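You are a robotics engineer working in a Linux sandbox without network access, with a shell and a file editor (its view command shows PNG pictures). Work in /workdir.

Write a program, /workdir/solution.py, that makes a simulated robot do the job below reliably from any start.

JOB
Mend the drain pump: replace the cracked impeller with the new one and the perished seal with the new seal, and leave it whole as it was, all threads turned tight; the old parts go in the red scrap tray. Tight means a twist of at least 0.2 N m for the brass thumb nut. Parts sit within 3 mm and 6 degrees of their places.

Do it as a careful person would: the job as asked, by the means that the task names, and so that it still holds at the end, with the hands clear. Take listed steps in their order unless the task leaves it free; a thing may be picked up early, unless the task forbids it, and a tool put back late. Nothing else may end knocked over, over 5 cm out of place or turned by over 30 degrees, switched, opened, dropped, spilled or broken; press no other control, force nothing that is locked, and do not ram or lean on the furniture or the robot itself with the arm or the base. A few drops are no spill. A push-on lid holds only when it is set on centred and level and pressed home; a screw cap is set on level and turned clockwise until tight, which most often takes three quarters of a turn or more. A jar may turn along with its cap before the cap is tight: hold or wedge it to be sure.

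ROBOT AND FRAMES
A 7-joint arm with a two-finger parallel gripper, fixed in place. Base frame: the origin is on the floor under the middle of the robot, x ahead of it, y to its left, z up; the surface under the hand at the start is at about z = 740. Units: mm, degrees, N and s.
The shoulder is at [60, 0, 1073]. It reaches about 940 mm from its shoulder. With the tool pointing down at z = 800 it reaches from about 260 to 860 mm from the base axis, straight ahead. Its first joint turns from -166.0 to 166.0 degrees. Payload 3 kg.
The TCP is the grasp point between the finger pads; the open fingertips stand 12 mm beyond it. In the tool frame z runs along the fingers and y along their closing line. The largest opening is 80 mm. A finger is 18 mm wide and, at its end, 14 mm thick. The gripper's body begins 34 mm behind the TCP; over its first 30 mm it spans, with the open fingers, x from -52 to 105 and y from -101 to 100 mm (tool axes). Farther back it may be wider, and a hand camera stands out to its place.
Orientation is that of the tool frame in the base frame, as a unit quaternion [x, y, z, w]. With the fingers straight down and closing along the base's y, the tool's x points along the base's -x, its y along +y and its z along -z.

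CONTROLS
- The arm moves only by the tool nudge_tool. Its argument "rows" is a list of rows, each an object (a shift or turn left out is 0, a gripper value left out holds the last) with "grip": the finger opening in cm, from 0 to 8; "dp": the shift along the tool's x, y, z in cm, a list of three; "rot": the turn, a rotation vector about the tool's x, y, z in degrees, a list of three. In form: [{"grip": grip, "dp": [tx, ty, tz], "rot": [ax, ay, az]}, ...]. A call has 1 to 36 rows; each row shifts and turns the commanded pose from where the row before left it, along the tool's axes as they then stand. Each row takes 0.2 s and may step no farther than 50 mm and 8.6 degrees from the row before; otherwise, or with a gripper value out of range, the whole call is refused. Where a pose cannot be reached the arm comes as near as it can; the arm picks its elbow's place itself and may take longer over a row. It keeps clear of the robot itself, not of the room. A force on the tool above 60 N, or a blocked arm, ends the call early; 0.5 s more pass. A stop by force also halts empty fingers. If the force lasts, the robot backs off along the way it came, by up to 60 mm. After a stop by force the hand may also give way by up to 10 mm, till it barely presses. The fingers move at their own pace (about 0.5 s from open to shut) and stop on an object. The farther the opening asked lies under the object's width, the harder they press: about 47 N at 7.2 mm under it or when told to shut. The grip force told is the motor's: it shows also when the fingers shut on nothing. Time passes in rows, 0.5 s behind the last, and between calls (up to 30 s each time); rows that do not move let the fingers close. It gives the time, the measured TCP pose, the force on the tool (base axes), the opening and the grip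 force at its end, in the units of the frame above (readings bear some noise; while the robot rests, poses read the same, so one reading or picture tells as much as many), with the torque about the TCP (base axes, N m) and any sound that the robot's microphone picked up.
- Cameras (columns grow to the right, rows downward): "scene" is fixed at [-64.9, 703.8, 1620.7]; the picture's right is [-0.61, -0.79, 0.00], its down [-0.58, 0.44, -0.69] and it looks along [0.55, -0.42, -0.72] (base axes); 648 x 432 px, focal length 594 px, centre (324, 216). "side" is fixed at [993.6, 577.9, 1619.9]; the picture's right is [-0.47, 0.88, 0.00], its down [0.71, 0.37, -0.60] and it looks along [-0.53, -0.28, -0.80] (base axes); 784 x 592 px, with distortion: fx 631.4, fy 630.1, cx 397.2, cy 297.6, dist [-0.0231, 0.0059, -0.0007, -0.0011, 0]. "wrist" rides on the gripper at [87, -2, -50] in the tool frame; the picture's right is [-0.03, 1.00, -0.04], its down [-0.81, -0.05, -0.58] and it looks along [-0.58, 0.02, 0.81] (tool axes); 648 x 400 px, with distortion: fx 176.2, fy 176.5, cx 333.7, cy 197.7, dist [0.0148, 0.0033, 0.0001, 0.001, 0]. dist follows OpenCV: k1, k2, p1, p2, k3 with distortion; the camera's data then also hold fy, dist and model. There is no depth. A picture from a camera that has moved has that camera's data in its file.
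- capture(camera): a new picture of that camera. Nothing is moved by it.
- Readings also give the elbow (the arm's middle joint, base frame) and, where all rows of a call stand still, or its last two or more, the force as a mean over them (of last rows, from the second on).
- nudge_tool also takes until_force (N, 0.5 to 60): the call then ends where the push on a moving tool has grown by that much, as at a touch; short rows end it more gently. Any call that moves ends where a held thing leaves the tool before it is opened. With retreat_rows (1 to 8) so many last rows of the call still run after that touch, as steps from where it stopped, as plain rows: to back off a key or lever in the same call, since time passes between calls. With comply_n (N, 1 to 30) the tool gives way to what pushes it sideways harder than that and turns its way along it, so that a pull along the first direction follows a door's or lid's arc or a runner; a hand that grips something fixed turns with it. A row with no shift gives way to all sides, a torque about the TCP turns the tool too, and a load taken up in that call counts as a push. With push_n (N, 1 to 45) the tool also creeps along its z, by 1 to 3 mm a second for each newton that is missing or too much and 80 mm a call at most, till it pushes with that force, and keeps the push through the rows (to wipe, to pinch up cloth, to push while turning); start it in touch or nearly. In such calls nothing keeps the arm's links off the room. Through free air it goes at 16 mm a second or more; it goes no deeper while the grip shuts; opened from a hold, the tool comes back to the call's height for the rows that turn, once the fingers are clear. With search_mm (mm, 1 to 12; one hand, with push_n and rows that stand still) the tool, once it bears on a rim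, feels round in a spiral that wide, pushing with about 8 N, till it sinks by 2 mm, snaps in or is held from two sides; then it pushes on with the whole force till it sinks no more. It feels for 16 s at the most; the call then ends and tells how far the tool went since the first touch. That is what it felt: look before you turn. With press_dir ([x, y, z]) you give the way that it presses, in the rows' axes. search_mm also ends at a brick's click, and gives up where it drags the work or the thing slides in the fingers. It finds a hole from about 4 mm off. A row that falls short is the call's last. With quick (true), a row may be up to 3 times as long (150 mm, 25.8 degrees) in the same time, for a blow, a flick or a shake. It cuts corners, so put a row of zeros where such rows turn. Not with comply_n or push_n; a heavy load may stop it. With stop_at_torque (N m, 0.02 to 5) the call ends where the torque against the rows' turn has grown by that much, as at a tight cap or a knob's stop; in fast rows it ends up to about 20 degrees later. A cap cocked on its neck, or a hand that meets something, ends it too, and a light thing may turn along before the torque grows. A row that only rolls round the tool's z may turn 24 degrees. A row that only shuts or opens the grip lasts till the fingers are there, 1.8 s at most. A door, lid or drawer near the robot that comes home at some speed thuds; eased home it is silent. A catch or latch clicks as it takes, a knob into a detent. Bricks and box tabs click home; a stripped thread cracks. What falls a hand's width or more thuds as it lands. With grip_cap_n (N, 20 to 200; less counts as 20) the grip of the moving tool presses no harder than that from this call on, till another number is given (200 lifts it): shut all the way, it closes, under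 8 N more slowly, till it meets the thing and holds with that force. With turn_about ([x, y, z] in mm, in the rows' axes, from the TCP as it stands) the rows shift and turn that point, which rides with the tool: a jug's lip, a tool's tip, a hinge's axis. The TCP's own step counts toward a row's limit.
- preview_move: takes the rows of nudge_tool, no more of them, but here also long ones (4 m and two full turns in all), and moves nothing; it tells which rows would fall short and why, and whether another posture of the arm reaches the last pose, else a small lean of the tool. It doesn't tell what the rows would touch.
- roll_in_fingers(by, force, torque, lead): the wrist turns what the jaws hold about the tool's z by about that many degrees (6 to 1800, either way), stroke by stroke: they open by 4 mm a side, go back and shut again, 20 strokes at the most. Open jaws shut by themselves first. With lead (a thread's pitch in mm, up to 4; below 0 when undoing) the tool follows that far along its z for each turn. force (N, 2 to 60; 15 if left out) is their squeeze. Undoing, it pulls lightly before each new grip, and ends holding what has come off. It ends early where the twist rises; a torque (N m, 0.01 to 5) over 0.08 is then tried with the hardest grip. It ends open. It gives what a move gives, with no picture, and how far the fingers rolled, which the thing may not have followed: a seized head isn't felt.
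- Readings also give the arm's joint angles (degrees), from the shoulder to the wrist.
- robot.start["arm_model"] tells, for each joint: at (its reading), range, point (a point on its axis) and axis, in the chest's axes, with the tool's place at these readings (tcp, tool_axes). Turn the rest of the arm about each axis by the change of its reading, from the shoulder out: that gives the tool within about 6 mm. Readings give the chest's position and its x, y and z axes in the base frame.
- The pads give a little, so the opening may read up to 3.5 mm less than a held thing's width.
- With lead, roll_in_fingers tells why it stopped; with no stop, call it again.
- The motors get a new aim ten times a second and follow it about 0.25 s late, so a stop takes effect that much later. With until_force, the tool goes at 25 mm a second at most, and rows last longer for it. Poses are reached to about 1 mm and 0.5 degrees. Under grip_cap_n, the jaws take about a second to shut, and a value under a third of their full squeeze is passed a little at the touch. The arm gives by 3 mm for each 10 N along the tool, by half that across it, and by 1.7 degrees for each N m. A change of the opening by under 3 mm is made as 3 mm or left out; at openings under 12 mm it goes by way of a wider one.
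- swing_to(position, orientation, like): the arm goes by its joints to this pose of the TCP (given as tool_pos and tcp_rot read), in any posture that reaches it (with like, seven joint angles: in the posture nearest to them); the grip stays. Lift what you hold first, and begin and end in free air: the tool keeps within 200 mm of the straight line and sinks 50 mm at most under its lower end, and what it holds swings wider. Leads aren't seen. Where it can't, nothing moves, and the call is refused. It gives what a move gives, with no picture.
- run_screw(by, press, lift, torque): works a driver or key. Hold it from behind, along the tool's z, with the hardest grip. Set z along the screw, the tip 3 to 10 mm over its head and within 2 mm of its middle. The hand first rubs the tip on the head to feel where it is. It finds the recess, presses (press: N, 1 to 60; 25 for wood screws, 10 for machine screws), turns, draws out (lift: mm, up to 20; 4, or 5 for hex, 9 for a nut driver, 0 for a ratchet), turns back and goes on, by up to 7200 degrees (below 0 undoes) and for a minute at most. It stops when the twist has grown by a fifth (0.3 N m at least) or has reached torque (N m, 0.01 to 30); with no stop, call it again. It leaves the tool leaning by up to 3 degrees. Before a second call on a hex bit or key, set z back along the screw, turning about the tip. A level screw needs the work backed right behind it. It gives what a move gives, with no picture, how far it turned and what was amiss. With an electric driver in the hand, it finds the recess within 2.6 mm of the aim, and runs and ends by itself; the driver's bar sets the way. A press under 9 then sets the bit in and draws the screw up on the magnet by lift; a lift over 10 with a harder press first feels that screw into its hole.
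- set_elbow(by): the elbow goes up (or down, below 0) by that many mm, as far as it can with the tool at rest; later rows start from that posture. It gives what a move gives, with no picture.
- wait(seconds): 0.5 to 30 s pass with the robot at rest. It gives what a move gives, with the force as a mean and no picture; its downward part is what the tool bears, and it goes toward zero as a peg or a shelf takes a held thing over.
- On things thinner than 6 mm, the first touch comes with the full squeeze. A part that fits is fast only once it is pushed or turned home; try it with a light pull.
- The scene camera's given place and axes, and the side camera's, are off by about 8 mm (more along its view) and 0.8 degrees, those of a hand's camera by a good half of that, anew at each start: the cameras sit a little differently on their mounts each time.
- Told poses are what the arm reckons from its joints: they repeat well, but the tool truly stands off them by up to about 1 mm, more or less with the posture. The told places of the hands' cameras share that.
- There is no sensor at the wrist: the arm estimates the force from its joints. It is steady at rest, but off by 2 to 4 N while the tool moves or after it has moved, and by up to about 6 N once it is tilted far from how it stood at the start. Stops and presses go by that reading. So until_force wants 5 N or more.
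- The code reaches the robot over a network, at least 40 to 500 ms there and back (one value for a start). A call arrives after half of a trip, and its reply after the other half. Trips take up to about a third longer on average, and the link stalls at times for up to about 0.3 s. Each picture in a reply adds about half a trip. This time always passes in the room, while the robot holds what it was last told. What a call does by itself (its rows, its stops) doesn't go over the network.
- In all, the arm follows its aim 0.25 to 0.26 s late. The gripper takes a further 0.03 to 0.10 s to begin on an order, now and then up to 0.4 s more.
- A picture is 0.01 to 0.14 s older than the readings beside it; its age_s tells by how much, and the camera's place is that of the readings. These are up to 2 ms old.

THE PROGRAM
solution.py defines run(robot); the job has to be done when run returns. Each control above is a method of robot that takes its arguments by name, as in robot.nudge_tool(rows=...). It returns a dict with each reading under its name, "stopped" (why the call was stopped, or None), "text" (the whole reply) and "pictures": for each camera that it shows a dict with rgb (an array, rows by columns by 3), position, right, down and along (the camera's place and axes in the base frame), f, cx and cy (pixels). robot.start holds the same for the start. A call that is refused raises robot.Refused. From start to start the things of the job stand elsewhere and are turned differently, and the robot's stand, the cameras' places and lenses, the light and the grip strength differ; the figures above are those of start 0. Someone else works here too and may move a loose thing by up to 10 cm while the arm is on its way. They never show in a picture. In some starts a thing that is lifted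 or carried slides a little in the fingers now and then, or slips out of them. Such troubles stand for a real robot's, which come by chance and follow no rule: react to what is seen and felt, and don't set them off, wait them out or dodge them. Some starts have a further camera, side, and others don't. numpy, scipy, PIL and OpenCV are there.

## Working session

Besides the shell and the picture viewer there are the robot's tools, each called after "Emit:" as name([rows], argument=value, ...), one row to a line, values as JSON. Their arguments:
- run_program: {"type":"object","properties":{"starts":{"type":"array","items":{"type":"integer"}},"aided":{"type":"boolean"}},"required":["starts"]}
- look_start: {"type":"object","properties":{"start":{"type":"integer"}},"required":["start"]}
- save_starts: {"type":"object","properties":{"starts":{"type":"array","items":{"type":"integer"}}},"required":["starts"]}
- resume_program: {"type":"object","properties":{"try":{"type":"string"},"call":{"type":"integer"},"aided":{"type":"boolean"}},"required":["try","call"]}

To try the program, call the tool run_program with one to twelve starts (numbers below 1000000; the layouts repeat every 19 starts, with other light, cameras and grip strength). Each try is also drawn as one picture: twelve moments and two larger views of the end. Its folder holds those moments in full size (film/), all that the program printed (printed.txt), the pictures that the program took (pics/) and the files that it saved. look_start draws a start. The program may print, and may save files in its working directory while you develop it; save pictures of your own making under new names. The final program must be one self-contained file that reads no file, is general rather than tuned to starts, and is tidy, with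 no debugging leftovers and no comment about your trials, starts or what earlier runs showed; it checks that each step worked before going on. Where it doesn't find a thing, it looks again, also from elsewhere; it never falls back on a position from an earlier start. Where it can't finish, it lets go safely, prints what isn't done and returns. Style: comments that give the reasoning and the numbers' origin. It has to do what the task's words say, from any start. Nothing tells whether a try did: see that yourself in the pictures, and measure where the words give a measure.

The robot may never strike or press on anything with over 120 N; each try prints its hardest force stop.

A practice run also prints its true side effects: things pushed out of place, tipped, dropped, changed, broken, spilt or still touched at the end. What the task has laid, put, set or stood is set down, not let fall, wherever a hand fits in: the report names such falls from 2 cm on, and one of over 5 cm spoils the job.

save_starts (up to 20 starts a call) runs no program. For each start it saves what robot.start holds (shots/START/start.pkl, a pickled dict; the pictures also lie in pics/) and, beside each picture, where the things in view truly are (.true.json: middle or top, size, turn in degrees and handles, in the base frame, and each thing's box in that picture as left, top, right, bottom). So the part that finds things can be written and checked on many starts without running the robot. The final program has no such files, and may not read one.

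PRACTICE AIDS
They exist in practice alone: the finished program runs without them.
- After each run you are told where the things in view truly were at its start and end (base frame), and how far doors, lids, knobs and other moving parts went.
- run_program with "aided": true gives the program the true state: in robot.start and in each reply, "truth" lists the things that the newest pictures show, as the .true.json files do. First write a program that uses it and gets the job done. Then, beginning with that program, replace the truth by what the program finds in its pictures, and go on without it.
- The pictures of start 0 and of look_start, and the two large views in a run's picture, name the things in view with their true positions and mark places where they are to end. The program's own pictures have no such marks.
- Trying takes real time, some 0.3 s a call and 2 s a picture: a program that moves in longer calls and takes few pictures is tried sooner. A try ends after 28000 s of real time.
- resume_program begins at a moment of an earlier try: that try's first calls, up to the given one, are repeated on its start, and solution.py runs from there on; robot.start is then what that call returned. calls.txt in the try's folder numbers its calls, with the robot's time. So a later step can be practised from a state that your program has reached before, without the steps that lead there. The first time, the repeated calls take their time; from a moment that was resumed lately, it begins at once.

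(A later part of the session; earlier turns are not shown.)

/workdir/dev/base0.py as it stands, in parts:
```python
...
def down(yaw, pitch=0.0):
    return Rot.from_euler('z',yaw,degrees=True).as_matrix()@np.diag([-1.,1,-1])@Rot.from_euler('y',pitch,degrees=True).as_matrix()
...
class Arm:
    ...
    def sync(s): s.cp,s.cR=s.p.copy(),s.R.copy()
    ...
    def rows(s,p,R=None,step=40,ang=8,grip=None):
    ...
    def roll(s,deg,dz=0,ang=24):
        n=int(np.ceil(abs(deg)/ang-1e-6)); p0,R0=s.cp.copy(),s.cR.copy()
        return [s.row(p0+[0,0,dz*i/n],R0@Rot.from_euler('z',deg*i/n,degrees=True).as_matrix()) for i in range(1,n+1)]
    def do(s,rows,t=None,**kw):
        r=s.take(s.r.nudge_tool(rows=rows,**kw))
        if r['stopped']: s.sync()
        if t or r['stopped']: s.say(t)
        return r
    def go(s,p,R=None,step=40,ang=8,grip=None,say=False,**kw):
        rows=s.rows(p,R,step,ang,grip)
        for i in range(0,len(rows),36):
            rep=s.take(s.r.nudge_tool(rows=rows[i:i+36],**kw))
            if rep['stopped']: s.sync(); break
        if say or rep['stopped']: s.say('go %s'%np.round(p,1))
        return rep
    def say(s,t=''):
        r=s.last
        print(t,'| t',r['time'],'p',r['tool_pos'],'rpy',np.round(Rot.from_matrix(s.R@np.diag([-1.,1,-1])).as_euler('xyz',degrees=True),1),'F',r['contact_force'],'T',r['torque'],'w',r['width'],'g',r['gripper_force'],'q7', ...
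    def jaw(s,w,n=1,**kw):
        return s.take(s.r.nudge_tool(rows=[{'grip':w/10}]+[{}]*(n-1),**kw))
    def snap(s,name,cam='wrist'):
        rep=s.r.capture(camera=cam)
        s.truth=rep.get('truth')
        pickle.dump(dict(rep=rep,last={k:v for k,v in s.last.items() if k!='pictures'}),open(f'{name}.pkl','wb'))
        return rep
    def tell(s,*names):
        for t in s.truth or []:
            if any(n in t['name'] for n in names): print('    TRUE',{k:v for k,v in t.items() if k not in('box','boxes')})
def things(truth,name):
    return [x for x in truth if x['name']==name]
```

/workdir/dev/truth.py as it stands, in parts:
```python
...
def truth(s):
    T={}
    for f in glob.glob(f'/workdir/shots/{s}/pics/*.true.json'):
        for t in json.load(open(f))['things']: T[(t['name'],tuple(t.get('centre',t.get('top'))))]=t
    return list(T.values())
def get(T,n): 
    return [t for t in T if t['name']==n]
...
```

```bash
cd /workdir && ls && cat dev/base0.py && ls runs | head -80
```

```text
dev
pics
runs
shots
solution.py
start0
tmp
import numpy as np, pickle, time, os
from scipy.spatial.transform import Rotation as Rot
import cv2
np.set_printoptions(suppress=True,precision=2,linewidth=200)
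def down(yaw, pitch=0.0):
    return Rot.from_euler('z',yaw,degrees=True).as_matrix()@np.diag([-1.,1,-1])@Rot.from_euler('y',pitch,degrees=True).as_matrix()
STD=('time','tool_pos','tcp_rot','contact_force','torque','width','gripper_force','joint angles','stopped','text','pictures','elbow','chest position','chest axes','truth','arm_model',"joints allow a turn about the tool's z of")
class Arm:
    def __init__(s,robot):
        s.r=robot; st=robot.start
        s.truth=st.get('truth')
        if 'tool_pos' not in st: st=robot.wait(seconds=0.5)
        s.take(st); s.sync()
    def sync(s): s.cp,s.cR=s.p.copy(),s.R.copy()
    def take(s,rep):
        s.last=rep
        s.p=np.array(rep['tool_pos'],float); s.R=Rot.from_quat(rep['tcp_rot']).as_matrix()
        return rep
    def rows(s,p,R=None,step=40,ang=8,grip=None):
        R=s.cR if R is None else R
        p0,R0=s.cp.copy(),s.cR.copy()
        rv=Rot.from_matrix(R0.T@R).as_rotvec(degrees=True)
        d=np.array(p,float)-p0
        n=int(max(1,np.ceil(np.linalg.norm(d)/step),np.ceil(np.linalg.norm(rv)/ang)))
        out=[]
        for i in range(1,n+1):
            out.append(s.row(p0+d*i/n,R0@Rot.from_rotvec(rv*i/n,degrees=True).as_matrix(),grip))
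        return out
    def row(s,p,R,grip=None):
        dp=np.round(s.cR.T@(p-s.cp)/10,2); rv=np.round(Rot.from_matrix(s.cR.T@R).as_rotvec(degrees=True),1)
        s.cp=s.cp+s.cR@dp*10; s.cR=s.cR@Rot.from_rotvec(rv,degrees=True).as_matrix()
        row={'dp':dp.tolist(),'rot':rv.tolist()}
        if grip is not None: row['grip']=grip/10
        return row
    def roll(s,deg,dz=0,ang=24):
        n=int(np.ceil(abs(deg)/ang-1e-6)); p0,R0=s.cp.copy(),s.cR.copy()
        return [s.row(p0+[0,0,dz*i/n],R0@Rot.from_euler('z',deg*i/n,degrees=True).as_matrix()) for i in range(1,n+1)]
    def do(s,rows,t=None,**kw):
        r=s.take(s.r.nudge_tool(rows=rows,**kw))
        if r['stopped']: s.sync()
        if t or r['stopped']: s.say(t)
        return r
    def go(s,p,R=None,step=40,ang=8,grip=None,say=False,**kw):
        rows=s.rows(p,R,step,ang,grip)
        for i in range(0,len(rows),36):
            rep=s.take(s.r.nudge_tool(rows=rows[i:i+36],**kw))
            if rep['stopped']: s.sync(); break
        if say or rep['stopped']: s.say('go %s'%np.round(p,1))
        return rep
    def say(s,t=''):
        r=s.last
        print(t,'| t',r['time'],'p',r['tool_pos'],'rpy',np.round(Rot.from_matrix(s.R@np.diag([-1.,1,-1])).as_euler('xyz',degrees=True),1),'F',r['contact_force'],'T',r['torque'],'w',r['width'],'g',r['gripper_force'],'q7',r['joint angles'][6],{k:v for k,v in r.items() if k not in STD} or '')
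    def jaw(s,w,n=1,**kw):
        return s.take(s.r.nudge_tool(rows=[{'grip':w/10}]+[{}]*(n-1),**kw))
    def snap(s,name,cam='wrist'):
        rep=s.r.capture(camera=cam)
        s.truth=rep.get('truth')
        pickle.dump(dict(rep=rep,last={k:v for k,v in s.last.items() if k!='pictures'}),open(f'{name}.pkl','wb'))
        return rep
    def tell(s,*names):
        for t in s.truth or []:
            if any(n in t['name'] for n in names): print('    TRUE',{k:v for k,v in t.items() if k not in('box','boxes')})
def things(truth,name):
    return [x for x in truth if x['name']==name]
002_start0
003_start0
004_start0
005_start0
006_start0
007_start0
008_start0
009_start0
009_start1
012_start1
012_start16
012_start3
012_start6
013_start0
013_start10
013_start11
013_start12
013_start13
013_start14
013_start2
013_start4
013_start5
013_start7
013_start8
013_start9
014_start0
014_start11
014_start15
014_start17
014_start18
```

```bash
cd /workdir && cat dev/e4.py dev/e6.py dev/e7.py dev/e9.py dev/mont.py dev/truth.py
```

```text
def run(robot):
    a=Arm(robot); T=robot.start['truth']
    cov=things(T,'pump cover')[0]; c=np.array(cov['centre']); yaw=cov['yaw']+90
    nuts=[np.array(t['centre']) for t in things(T,'brass thumb nut')]
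    Z=np.array([0,0,1.])
    for n,park in zip(nuts,([600,300],[600,230])):
        a.go(n+[0,0,150],down(-35),grip=40)
        a.go(n+[0,0,30])
        a.go(n+[0,0,9],step=10,say=True,until_force=10,grip=36)
        for k in range(12):
            a.do([{'grip':0}]+a.roll(-288,.8)+[{},{}],'turn' if k>5 else None)
            if k>=6:
                z0=a.p[2]
                a.do(a.rows(a.cp+3*Z)+[{},{}],'pull %d'%k)
                if a.p[2]-z0>1.7: break
                pre=a.rows(a.cp-3*Z)+[{}]
            else: pre=[]
            a.do(pre+[{'grip':3.5}]+a.rows(a.cp+12*Z)+a.roll(288)+a.rows(a.cp-12*Z)+[{}])
        a.go(a.cp+20*Z,step=5,until_force=8,say=True)
        a.snap(f'nut{park[1]}'); a.tell('nut')
        a.go(a.cp+30*Z)
        a.do(a.roll(216))
        a.go([*park,a.cp[2]])
        a.go([*park,775])
        a.go([*park,750],step=3,until_force=6,say=True)
        a.jaw(45)
        a.go([*park,900])
    a.go(c+[0,0,60],down(yaw),grip=50)
    a.go(c+[0,0,10],step=10,say=True,until_force=10)
    a.jaw(0,2); a.say('cover')
    a.go(a.cp+35*Z,step=5,until_force=15,say=True)
    a.snap('cov0'); a.tell('cover','seal','drain','imp')
    a.go(a.cp+20*Z)
    a.go([620,410,a.cp[2]]); a.go([620,410,790])
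    a.go([620,410,750],step=3,until_force=6,say=True)
    a.jaw(60); a.go([620,410,900],grip=80)
    a.go(c+[0,0,55]);a.go(c+[0,0,10]); a.snap('o0'); a.tell('cover','seal','drain','imp','nut')
    a.go(c+[0,0,30]);
    a.go([484,412,880],down(yaw,30)); a.go([484,412,835]); a.snap('o1'); a.tell('seal','imp')
    a.go(c+[0,0,55],down(yaw));a.go(c+[0,0,55],down(yaw+90));a.go(c+[0,0,10]); a.snap('o2')
    a.go(c+[0,0,55]);a.go(c+[0,0,55],down(yaw+180));a.go(c+[0,0,10]); a.snap('o3')
    a.go(c+[0,0,55]);a.do(a.roll(90))
    a.snap('o4','scene');a.snap('o5','side');a.tell('cover','seal','drain','imp','nut')
    a.do([{}],'end')
def run(robot):
    a=Arm(robot); Z=np.array([0,0,1.])
    c=np.array([444,399,843.]); yaw=108
    def P(name): return np.array(things(a.truth,name)[0]['centre'])
    a.go(c+30*Z,down(yaw),grip=30)
    a.go(c-3*Z,step=8,until_force=8)
    a.jaw(0,2)
    a.go(a.cp+50*Z,step=8,until_force=20,say=True)
    a.go([520,610,a.cp[2]]); a.go([520,610,785]);a.go([520,610,765],step=3,until_force=6,say=True); a.jaw(30)
    a.go([520,610,890]); a.go(c+40*Z,grip=70)
    a.go([444,399,845],step=5,until_force=8)
    a.go([444,399,831],step=2,until_force=5,say=True)
    a.snap('v4')
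    for w in (59,56,53,50):
        a.jaw(w,3); a.say('seal %d'%w); a.snap(f'w{w}'); a.tell('perished')
    a.do(a.rows(a.cp+2*Z)+[{},{}],'pull')
    a.do(a.rows(a.cp+2*Z)+[{},{}],'pull')
    a.go(a.cp+30*Z,step=5,say=True); a.snap('v5'); a.tell('perished')
    a.go(a.cp+30*Z)
    a.go([565,570,a.cp[2]]); a.go([565,570,770]);a.go([565,570,750],step=3,until_force=6,say=True)
    for w in (45,35,0):
        a.jaw(w,3); a.say('seal %d'%w)
    a.snap('w0')
    a.jaw(64)
    a.go([565,570,890]); a.go(c+40*Z,grip=30)
    a.go([444,399,865]); a.snap('v6')
    a.go(c+[0,0,40],down(18)); a.go(c+[0,0,5],until_force=8); a.snap('v6b'); a.go(c+[0,0,40])
    a.go([484,412,880],down(18,30),grip=80); a.go([484,412,825],until_force=8); a.snap('v7')
    a.go([484,412,880])
    R=down(18,-25)
    a.go(c+[0,0,40],R); a.go(c+[10,3,0],R,until_force=8); a.snap('v8'); a.go(c+[0,0,40],R)
    a.go(c+100*Z,down(yaw))
    a.go([480,152,950]); a.go([480,152,850]); a.snap('i0'); a.tell('new imp')
    p=P('new impeller')
    a.go([p[0],p[1],900],down(90)); a.go(p+50*Z,until_force=8); a.snap('i1'); a.tell('new imp')
    p=P('new impeller')
    a.go(p+50*Z,grip=30)
    a.go(p+14*Z,step=5,until_force=8,say=True); a.snap('i2')
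    a.jaw(0,2); a.say('imp')
    a.go([p[0],p[1],900]); a.snap('i3'); a.tell('new imp')
    a.go([444,399,900],down(yaw)); a.go([444,399,862],say=True); a.snap('i4'); a.tell('new imp')
    a.go([444,399,838],step=2,until_force=5,say=True); a.snap('i5'); a.tell('new imp')
    a.do([{}]*5,'search',push_n=20,search_mm=4); print(a.last['text'][-300:])
    a.snap('i6'); a.tell('new imp')
    a.sync(); a.jaw(30); a.say('open'); a.go([444,399,900],say=True); a.snap('i7'); a.tell('new imp','drain')
def run(robot):
    a=Arm(robot); Z=np.array([0,0,1.])
    c=np.array([443.3,399,843.]); yaw=107.3
    def P(name): return np.array(things(a.truth,name)[0]['centre'])
    a.go([544,35,950],grip=70); a.go([544,35,900],down(-79+90)); a.go([544,35,800]); a.snap('s0'); a.tell('new seal')
    a.go([544,35,764],step=5,until_force=6,say=True); a.snap('s1')
    for w in (60,57,54):
        a.jaw(w,3); a.say('seal %d'%w)
    a.go(a.cp+30*Z,step=5,say=True); a.snap('s2'); a.tell('new seal')
    a.go([544,35,900]); a.go([c[0],c[1],900],down(yaw)); a.go([c[0],c[1],845],step=10,say=True); a.snap('s3'); a.tell('new seal')
    for z in (838,836,834,832,831):
        a.do(a.rows([c[0],c[1],z],step=2)+[{},{}],'down'); a.snap(f'd{z}'); a.tell('new seal')
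    a.jaw(64,3);a.snap('s4'); a.tell('new seal')
    a.go([c[0],c[1],850]); a.jaw(40); a.snap('s5'); a.tell('new seal')
    for z in (841,839,837,835,833,831,829):
        a.do(a.rows([c[0],c[1],z],step=2)+[{},{}],'press'); a.snap(f'e{z}'); a.tell('new seal')
    a.go([c[0],c[1],850]);a.snap('s6'); a.tell('new seal','drain')
    a.go([c[0],c[1],900],grip=50)
    a.go([620,410,900],down(18)); a.go([620,410,800]); a.snap('c0'); a.go([620,410,772],step=10,until_force=8,say=True)
    a.jaw(0,2); a.go([620,410,900]); a.go([c[0],c[1],900],down(17.3)); a.go([c[0],c[1],885],say=True); a.snap('c1'); a.tell('cover','drain')
    a.go([c[0],c[1],854],step=2,until_force=6,say=True); a.snap('c2'); a.tell('cover','drain')
def run(robot):
    a=Arm(robot); T=list(robot.start['truth']); Z=np.array([0,0,1.]); S=np.array([60,0,0.])
    pickle.dump(robot.start,open('start.pkl','wb'))
    sc=robot.start['pictures']['scene']; aim=sc['position']+sc['along']*(740-sc['position'][2])/sc['along'][2]
    def az(p): return np.degrees(np.arctan2(p[1],p[0]-60))
    def snap(n,cam='wrist'):
        a.snap(n,cam); names={t['name'] for t in a.truth}
        T[:]=[t for t in T if t['name'] not in names]+a.truth
    mid=az(things(T,'drain pump')[0]['centre'])-13
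    a.go([a.p[0],a.p[1],max(a.p[2],1090)])
    sg=1 if az(a.p)<mid else -1
    for i,d in enumerate((-25,0,25)):
        f=mid+sg*d
        a.go(S+[640*np.cos(np.radians(f)),640*np.sin(np.radians(f)),1090],down(f,28),step=48); snap(f'sv{i}')
    snap('sc1','scene')
    cov=things(T,'pump cover')[0]; c=np.array(cov['centre']); c[2]=cov['foot_top_z'][1]; yaw=cov['yaw']+90; f=az(c)
    u=np.array([np.cos(np.radians(f)),np.sin(np.radians(f)),0])
    a.go([*(c-40*u)[:2],1090],down(f),step=48)
    a.go(c-40*u+110*Z); snap('p0')
    a.go(c+25*Z,down(f)); snap('p1')
    a.do(a.roll(-90)); snap('p2')
    a.do(a.roll(-90)); snap('p3')
    a.do(a.roll(180))
    a.go(c+50*Z)
    a.go([c[0],c[1],1060],step=48)
    def best(p,cands):
        out=[]
        for y in cands:
            R=down(y); m=1e3
            for t in T:
                if 'foot_top_z' in t and t['foot_top_z'][1]>830 and 'nut' not in t['name']:
                    q=R.T@(np.array(t['centre'])-p)
                    m=min(m,np.hypot(max(q[0]-105,-52-q[0],0),max(abs(q[1])-101,0))-np.hypot(*t['size'][:2])/2.4)
            out.append((min(m,50)-abs(y-az(p))*.05,y))
        return max(out)[1]
    p=np.array(things(T,'new impeller')[0]['centre']); y=best(p,az(p)+np.arange(-60,181,15))
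    a.go([p[0],p[1],1060],down(y),step=48); a.go(p+190*Z,step=48); snap('i0')
    p=np.array(things(T,'new impeller')[0]['centre']); y=best(p,az(p)+np.arange(-60,181,15))
    a.go(p+190*Z,down(y)); a.go(p+50*Z); snap('i1')
    a.go([p[0],p[1],1060],step=48)
    t=things(T,'new seal')[0]; p=np.array(t['centre'])
    a.go([p[0],p[1],1060],down(az(p)),step=48); a.go(p+190*Z,step=48); snap('s0'); a.go(p+40*Z); snap('s1')
    a.go(p+140*Z,step=48)
    pickle.dump(T,open('truth.pkl','wb'))
import sys,pickle,cv2,numpy as np
def load(f):
    if f.endswith('.pkl'):
        d=pickle.load(open(f,'rb')); d=d.get('rep',d); p=list(d['pictures'].values())[0] if 'pictures' in d else d
        return np.array(p['rgb'])[:,:,::-1]
    return cv2.imread(f)
def mont(ims,cols,out,labels=None):
    H=max(i.shape[0] for i in ims);W=max(i.shape[1] for i in ims)
    o=np.zeros((H*((len(ims)+cols-1)//cols),W*cols,3),np.uint8)
    for i,im in enumerate(ims):
        im=im.copy()
        if labels: cv2.putText(im,str(labels[i]),(4,16),0,.55,(255,255,255),1,cv2.LINE_AA)
        o[(i//cols)*H:(i//cols)*H+im.shape[0],(i%cols)*W:(i%cols)*W+im.shape[1]]=im
    cv2.imwrite(out,o)
if __name__=='__main__':
    out,cols,sc,crop=sys.argv[1],int(sys.argv[2]),float(sys.argv[3]),sys.argv[4]
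    import os
    gam=float(os.environ.get('GAM',1))
    ims=[]
    for f in sys.argv[5:]:
        im=load(f)
        if crop!='-':
            x0,y0,x1,y1=map(int,crop.split(','));im=im[y0:y1,x0:x1]
        im=(255*(im/255.)**gam).astype(np.uint8)
        ims.append(cv2.resize(im,None,fx=sc,fy=sc,interpolation=cv2.INTER_CUBIC if sc>1 else cv2.INTER_AREA))
    mont(ims,cols,out,[f.split('/')[-1][:-4] for f in sys.argv[5:]])
import json,glob,pickle,numpy as np
def truth(s):
    T={}
    for f in glob.glob(f'/workdir/shots/{s}/pics/*.true.json'):
        for t in json.load(open(f))['things']: T[(t['name'],tuple(t.get('centre',t.get('top'))))]=t
    return list(T.values())
def get(T,n): 
    return [t for t in T if t['name']==n]
def start(s): return pickle.load(open(f'/workdir/shots/{s}/start.pkl','rb'))
JOB=('drain pump','new impeller','new seal','pump cover','brass thumb nut','pump scrap','spares board','perished seal','red scrap tray','cracked impeller')
```

View /workdir/start0/pics/000_scene.png

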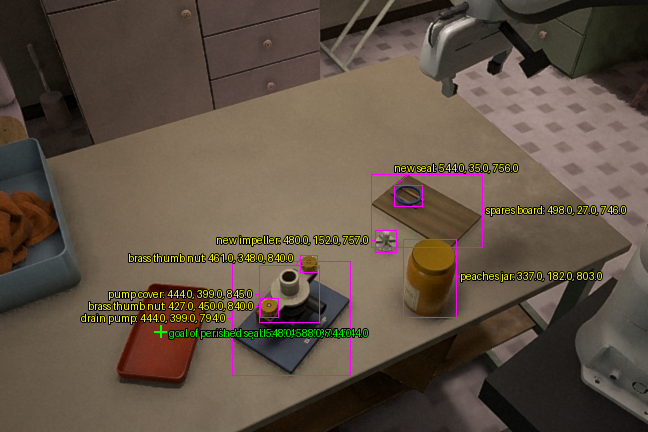

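```bash
cd /workdir && ls runs/013_start2 && python3 dev/mont.py tmp/a.png 3 1 - runs/013_start2/{sv0,sv1,sv2,p0,p1,p2,i0,i1,s1}.pkl
```

```text
calls.txt
film
film.png
i0.pkl
i1.pkl
motion.pkl
p0.pkl
p1.pkl
p2.pkl
p3.pkl
pics
printed.txt
s0.pkl
s1.pkl
sc1.pkl
solution.py
start.pkl
sv0.pkl
sv1.pkl
sv2.pkl
truth.pkl
```

View /workdir/tmp/a.png

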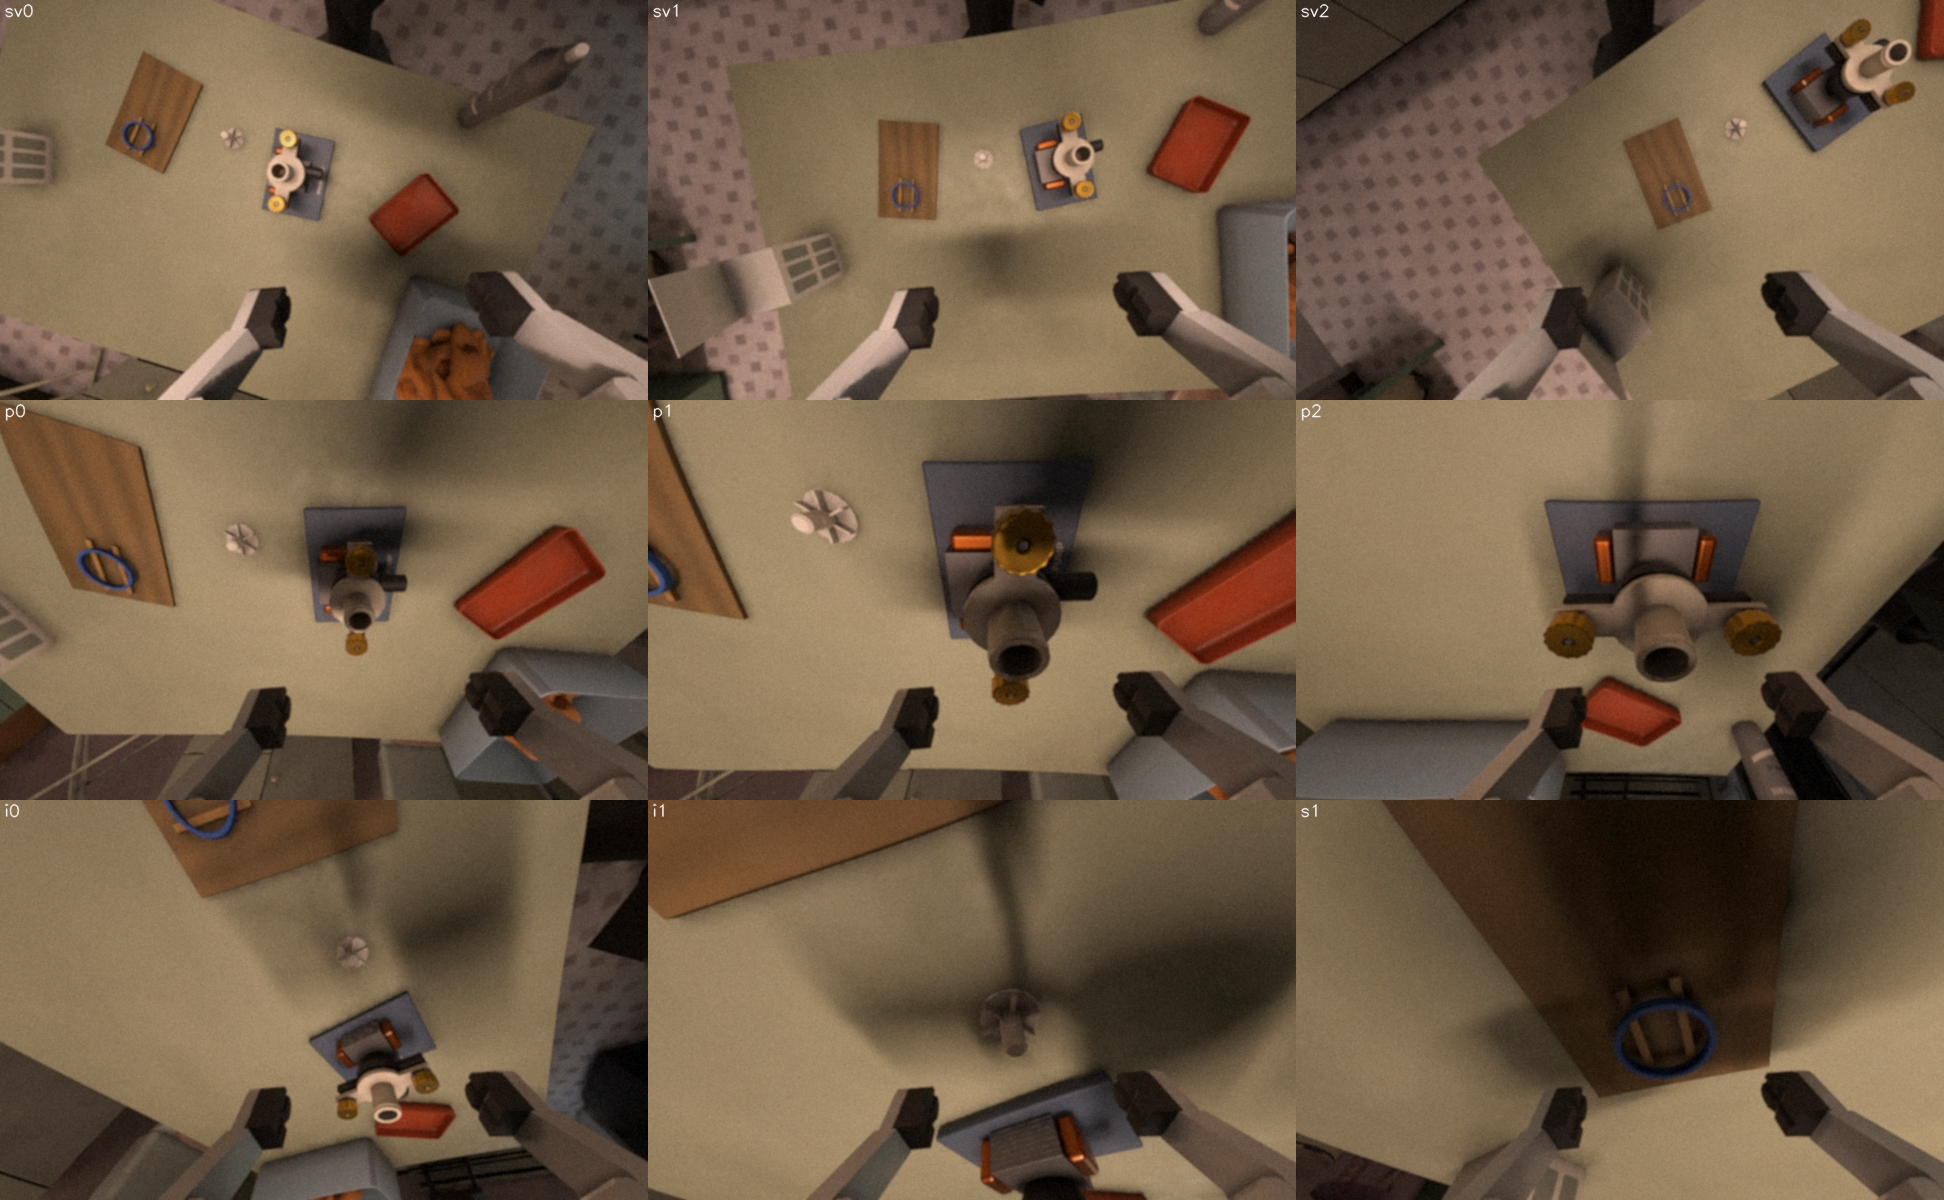

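```bash
cd /workdir && ls runs/005_start0 runs/007_start0 runs/008_start0 | tr '\n' ' ' && GAM=0.6 python3 dev/mont.py tmp/a.png 3 2.5 210,130,460,350 runs/005_start0/{o0,o1,o2}.pkl runs/007_start0/{v6b,v7,v8}.pkl runs/008_start0/{s3,c1,c2}.pkl
```

```text
runs/005_start0: calls.txt cov0.pkl film film.png nut230.pkl nut300.pkl o0.pkl o1.pkl o2.pkl o3.pkl o4.pkl o5.pkl pics printed.txt solution.py  runs/007_start0: calls.txt film film.png i0.pkl i1.pkl i2.pkl i3.pkl i4.pkl i5.pkl i6.pkl i7.pkl pics printed.txt solution.py v4.pkl v5.pkl v6.pkl v6b.pkl v7.pkl v8.pkl w0.pkl w50.pkl w53.pkl w56.pkl w59.pkl  runs/008_start0: c0.pkl c1.pkl c2.pkl calls.txt d831.pkl d832.pkl d834.pkl d836.pkl d838.pkl e829.pkl e831.pkl e833.pkl e835.pkl e837.pkl e839.pkl e841.pkl film film.png pics printed.txt s0.pkl s1.pkl s2.pkl s3.pkl s4.pkl s5.pkl s6.pkl solution.py 
```

View /workdir/tmp/a.png

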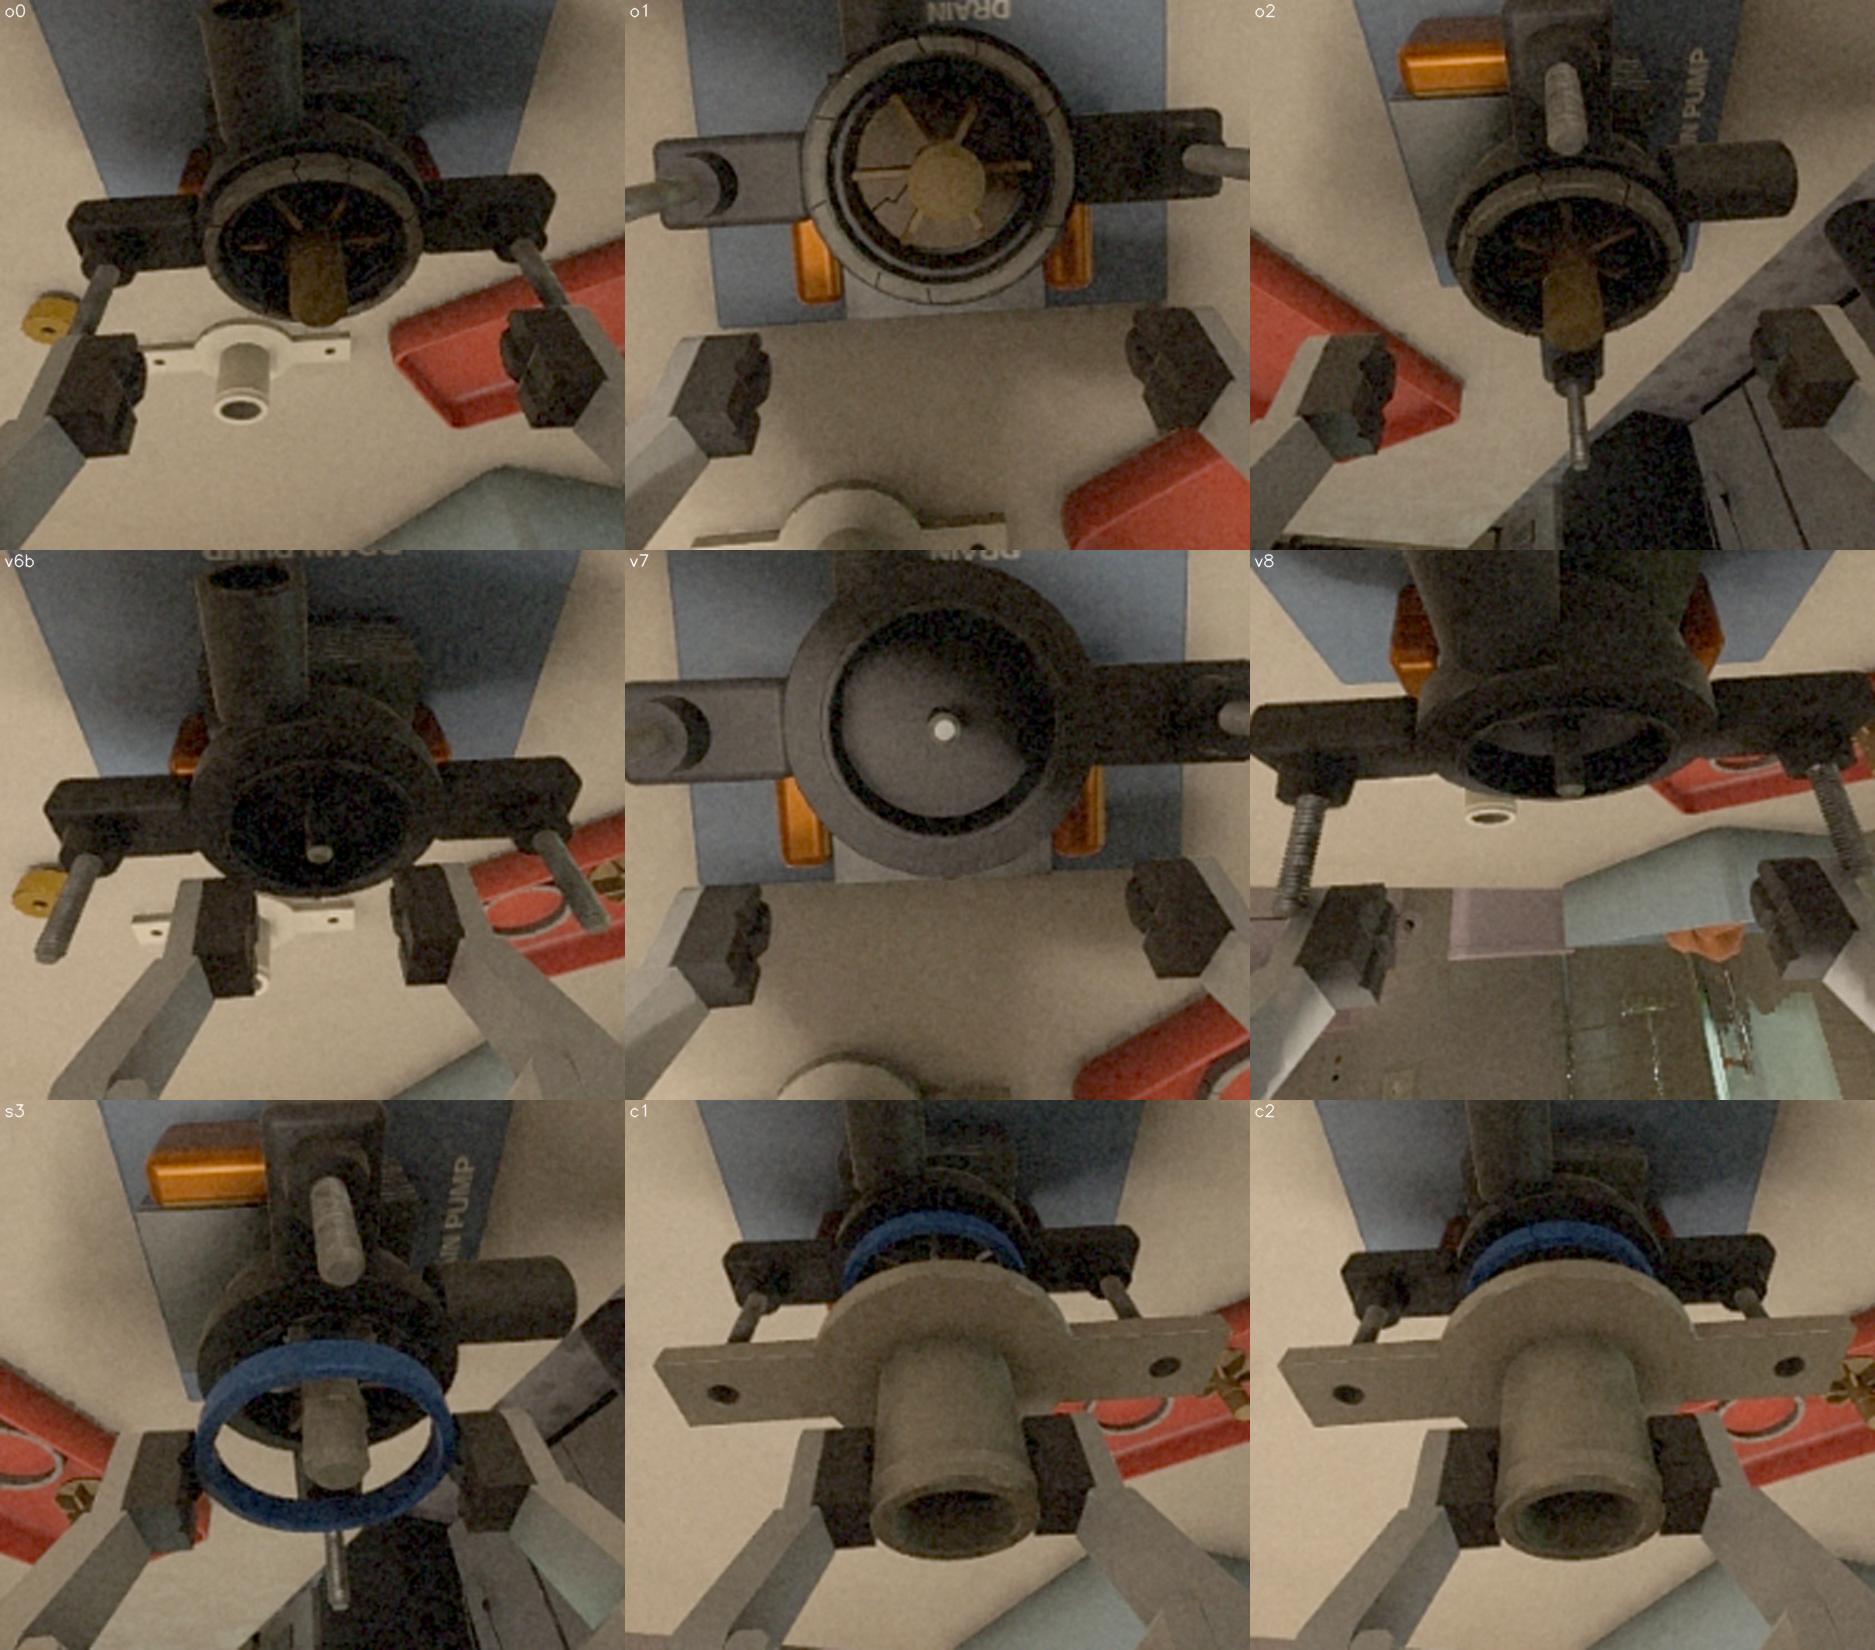

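```bash
cd /workdir && cat > dev/e10.py <<'EOF'
def run(robot):
    a=Arm(robot); Z=np.array([0,0,1.])
    c=np.array([443.3,399,843.]); yaw=107.3
    def seal(n):
        a.snap(n); t=things(a.truth,'new seal'); 
        if t: t=t[0]; print('   seal',n,t['centre'],t['size'],t.get('foot_top_z'),t.get('tilt'))
    def settle(p,R=None):
        p=np.array(p,float); a.go(p,R)
        for k in range(5):
            e=p-a.p
            if np.hypot(*e[:2])<.3: break
            a.do(a.rows(a.cp+[1.5,1.5,0])+a.rows(p)+[{}])
        print('settle',k,np.round(a.p-p,1))
    a.go([c[0]+1,c[1]+1,845]); a.go([c[0]+1,c[1]+1,831.5],step=3); a.jaw(64,2); seal('a0')
    for d in (45,-90,90):
        a.do(a.roll(d)); a.jaw(56,2); a.say('sq'); a.jaw(64,2); seal('a%d'%d)
    a.go([c[0],c[1],850]); a.jaw(40)
    a.go([c[0],c[1],830],step=1.5,until_force=6,say=True)
    a.go([c[0],c[1],850]); a.jaw(24); a.go([c[0],c[1],842])
    for d in (0,-90,90,-90):
        if d: a.do(a.roll(d)+[{}])
        p0=a.p.copy(); a.jaw(0,3); a.say('hub'); print('   moved',np.round(a.R.T@(a.p-p0),2)); a.jaw(24,2)
    a.go([c[0],c[1],900],grip=50); seal('b'); a.tell('drain','new imp')
    a.go([620,410,900],down(18)); a.go([620,410,800]); a.snap('c0'); a.tell('cover'); a.go([620,410,770],step=10,until_force=8,say=True)
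    a.jaw(0,2); a.say('cover'); a.snap('c0b'); a.tell('cover'); a.go([620,410,900]); a.go([c[0],c[1],900],down(17.3)); settle([c[0]-.5,c[1],885]); a.snap('c1'); a.tell('cover','drain')
    a.go([a.cp[0],a.cp[1],854],step=2,until_force=6,say=True); a.snap('c2'); a.tell('cover','drain')
    a.do([{}]*5,'search',push_n=10,search_mm=3); print(a.last['text'][-300:]); a.snap('c3'); a.tell('cover','drain')
    a.sync(); a.go([a.cp[0],a.cp[1],850],step=2,until_force=8,say=True); a.snap('c4'); a.tell('cover','drain')
EOF
cat dev/base0.py dev/e10.py > solution.py; cat dev/pp.sh; python3 - <<'EOF'
import sys; sys.path.insert(0,'dev')
from truth import *
import collections
C=collections.defaultdict(list)
for s in range(60):
    for t in truth(s): C[t['name']].append(t.get('size'))
for n,v in C.items():
    v=np.array([x for x in v if x is not None]); print(n,len(v),v.min(0) if len(v) else '',v.max(0) if len(v) else '')
EOF
```

```text
#!/bin/bash
sed -e "s/{.mean force.: /mf/" -e "s/, 'stops so far': '[^']*'//" -e "s/'stops so far': '[^']*'//" -e 's/the force on the tool changed by as much as was asked.*/TOUCH/' -e "s/'size': \[[^]]*\], //" -e "s/'name': //; s/'centre': //; s/'foot_top_z': //" "$@"
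drain pump 60 [166. 120. 102.] [183. 132. 112.]
new impeller 60 [39. 37. 32.] [43. 41. 36.]
new seal 60 [54. 54.  6.] [59. 59.  7.]
pump cover 60 [126.  61.  37.] [138.  67.  41.]
brass thumb nut 120 [27. 27. 16.] [30. 30. 17.]
pump scrap 60 [106. 153.] [122. 176.]
peaches jar 3 [ 80.  80. 125.] [ 80.  80. 125.]
spares board 35 [121. 190.  11.] [141. 215.  13.]
perished seal 46 [54. 54.  6.] [59. 59.  7.]
rice box 5 [120.  70. 190.] [120.  70. 190.]
lubricant can 6 [ 52.  52. 190.] [ 52.  52. 190.]
red scrap tray 9 [111. 159.  23.] [129. 183.  27.]
pickles jar 1 [ 80.  80. 125.] [ 80.  80. 125.]
peas tin 7 [ 75.  75. 110.] [ 75.  75. 110.]
hand cream tube 3 [ 58.  40. 185.] [ 58.  40. 185.]
sports wash bottle 1 [ 58.  43. 178.] [ 58.  43. 178.]
black beans tin 3 [ 75.  75. 110.] [ 75.  75. 110.]
spring water bottle 2 [104. 104. 294.] [104. 104. 294.]
cracked impeller 5 [39. 37. 32.] [43. 40. 35.]
```

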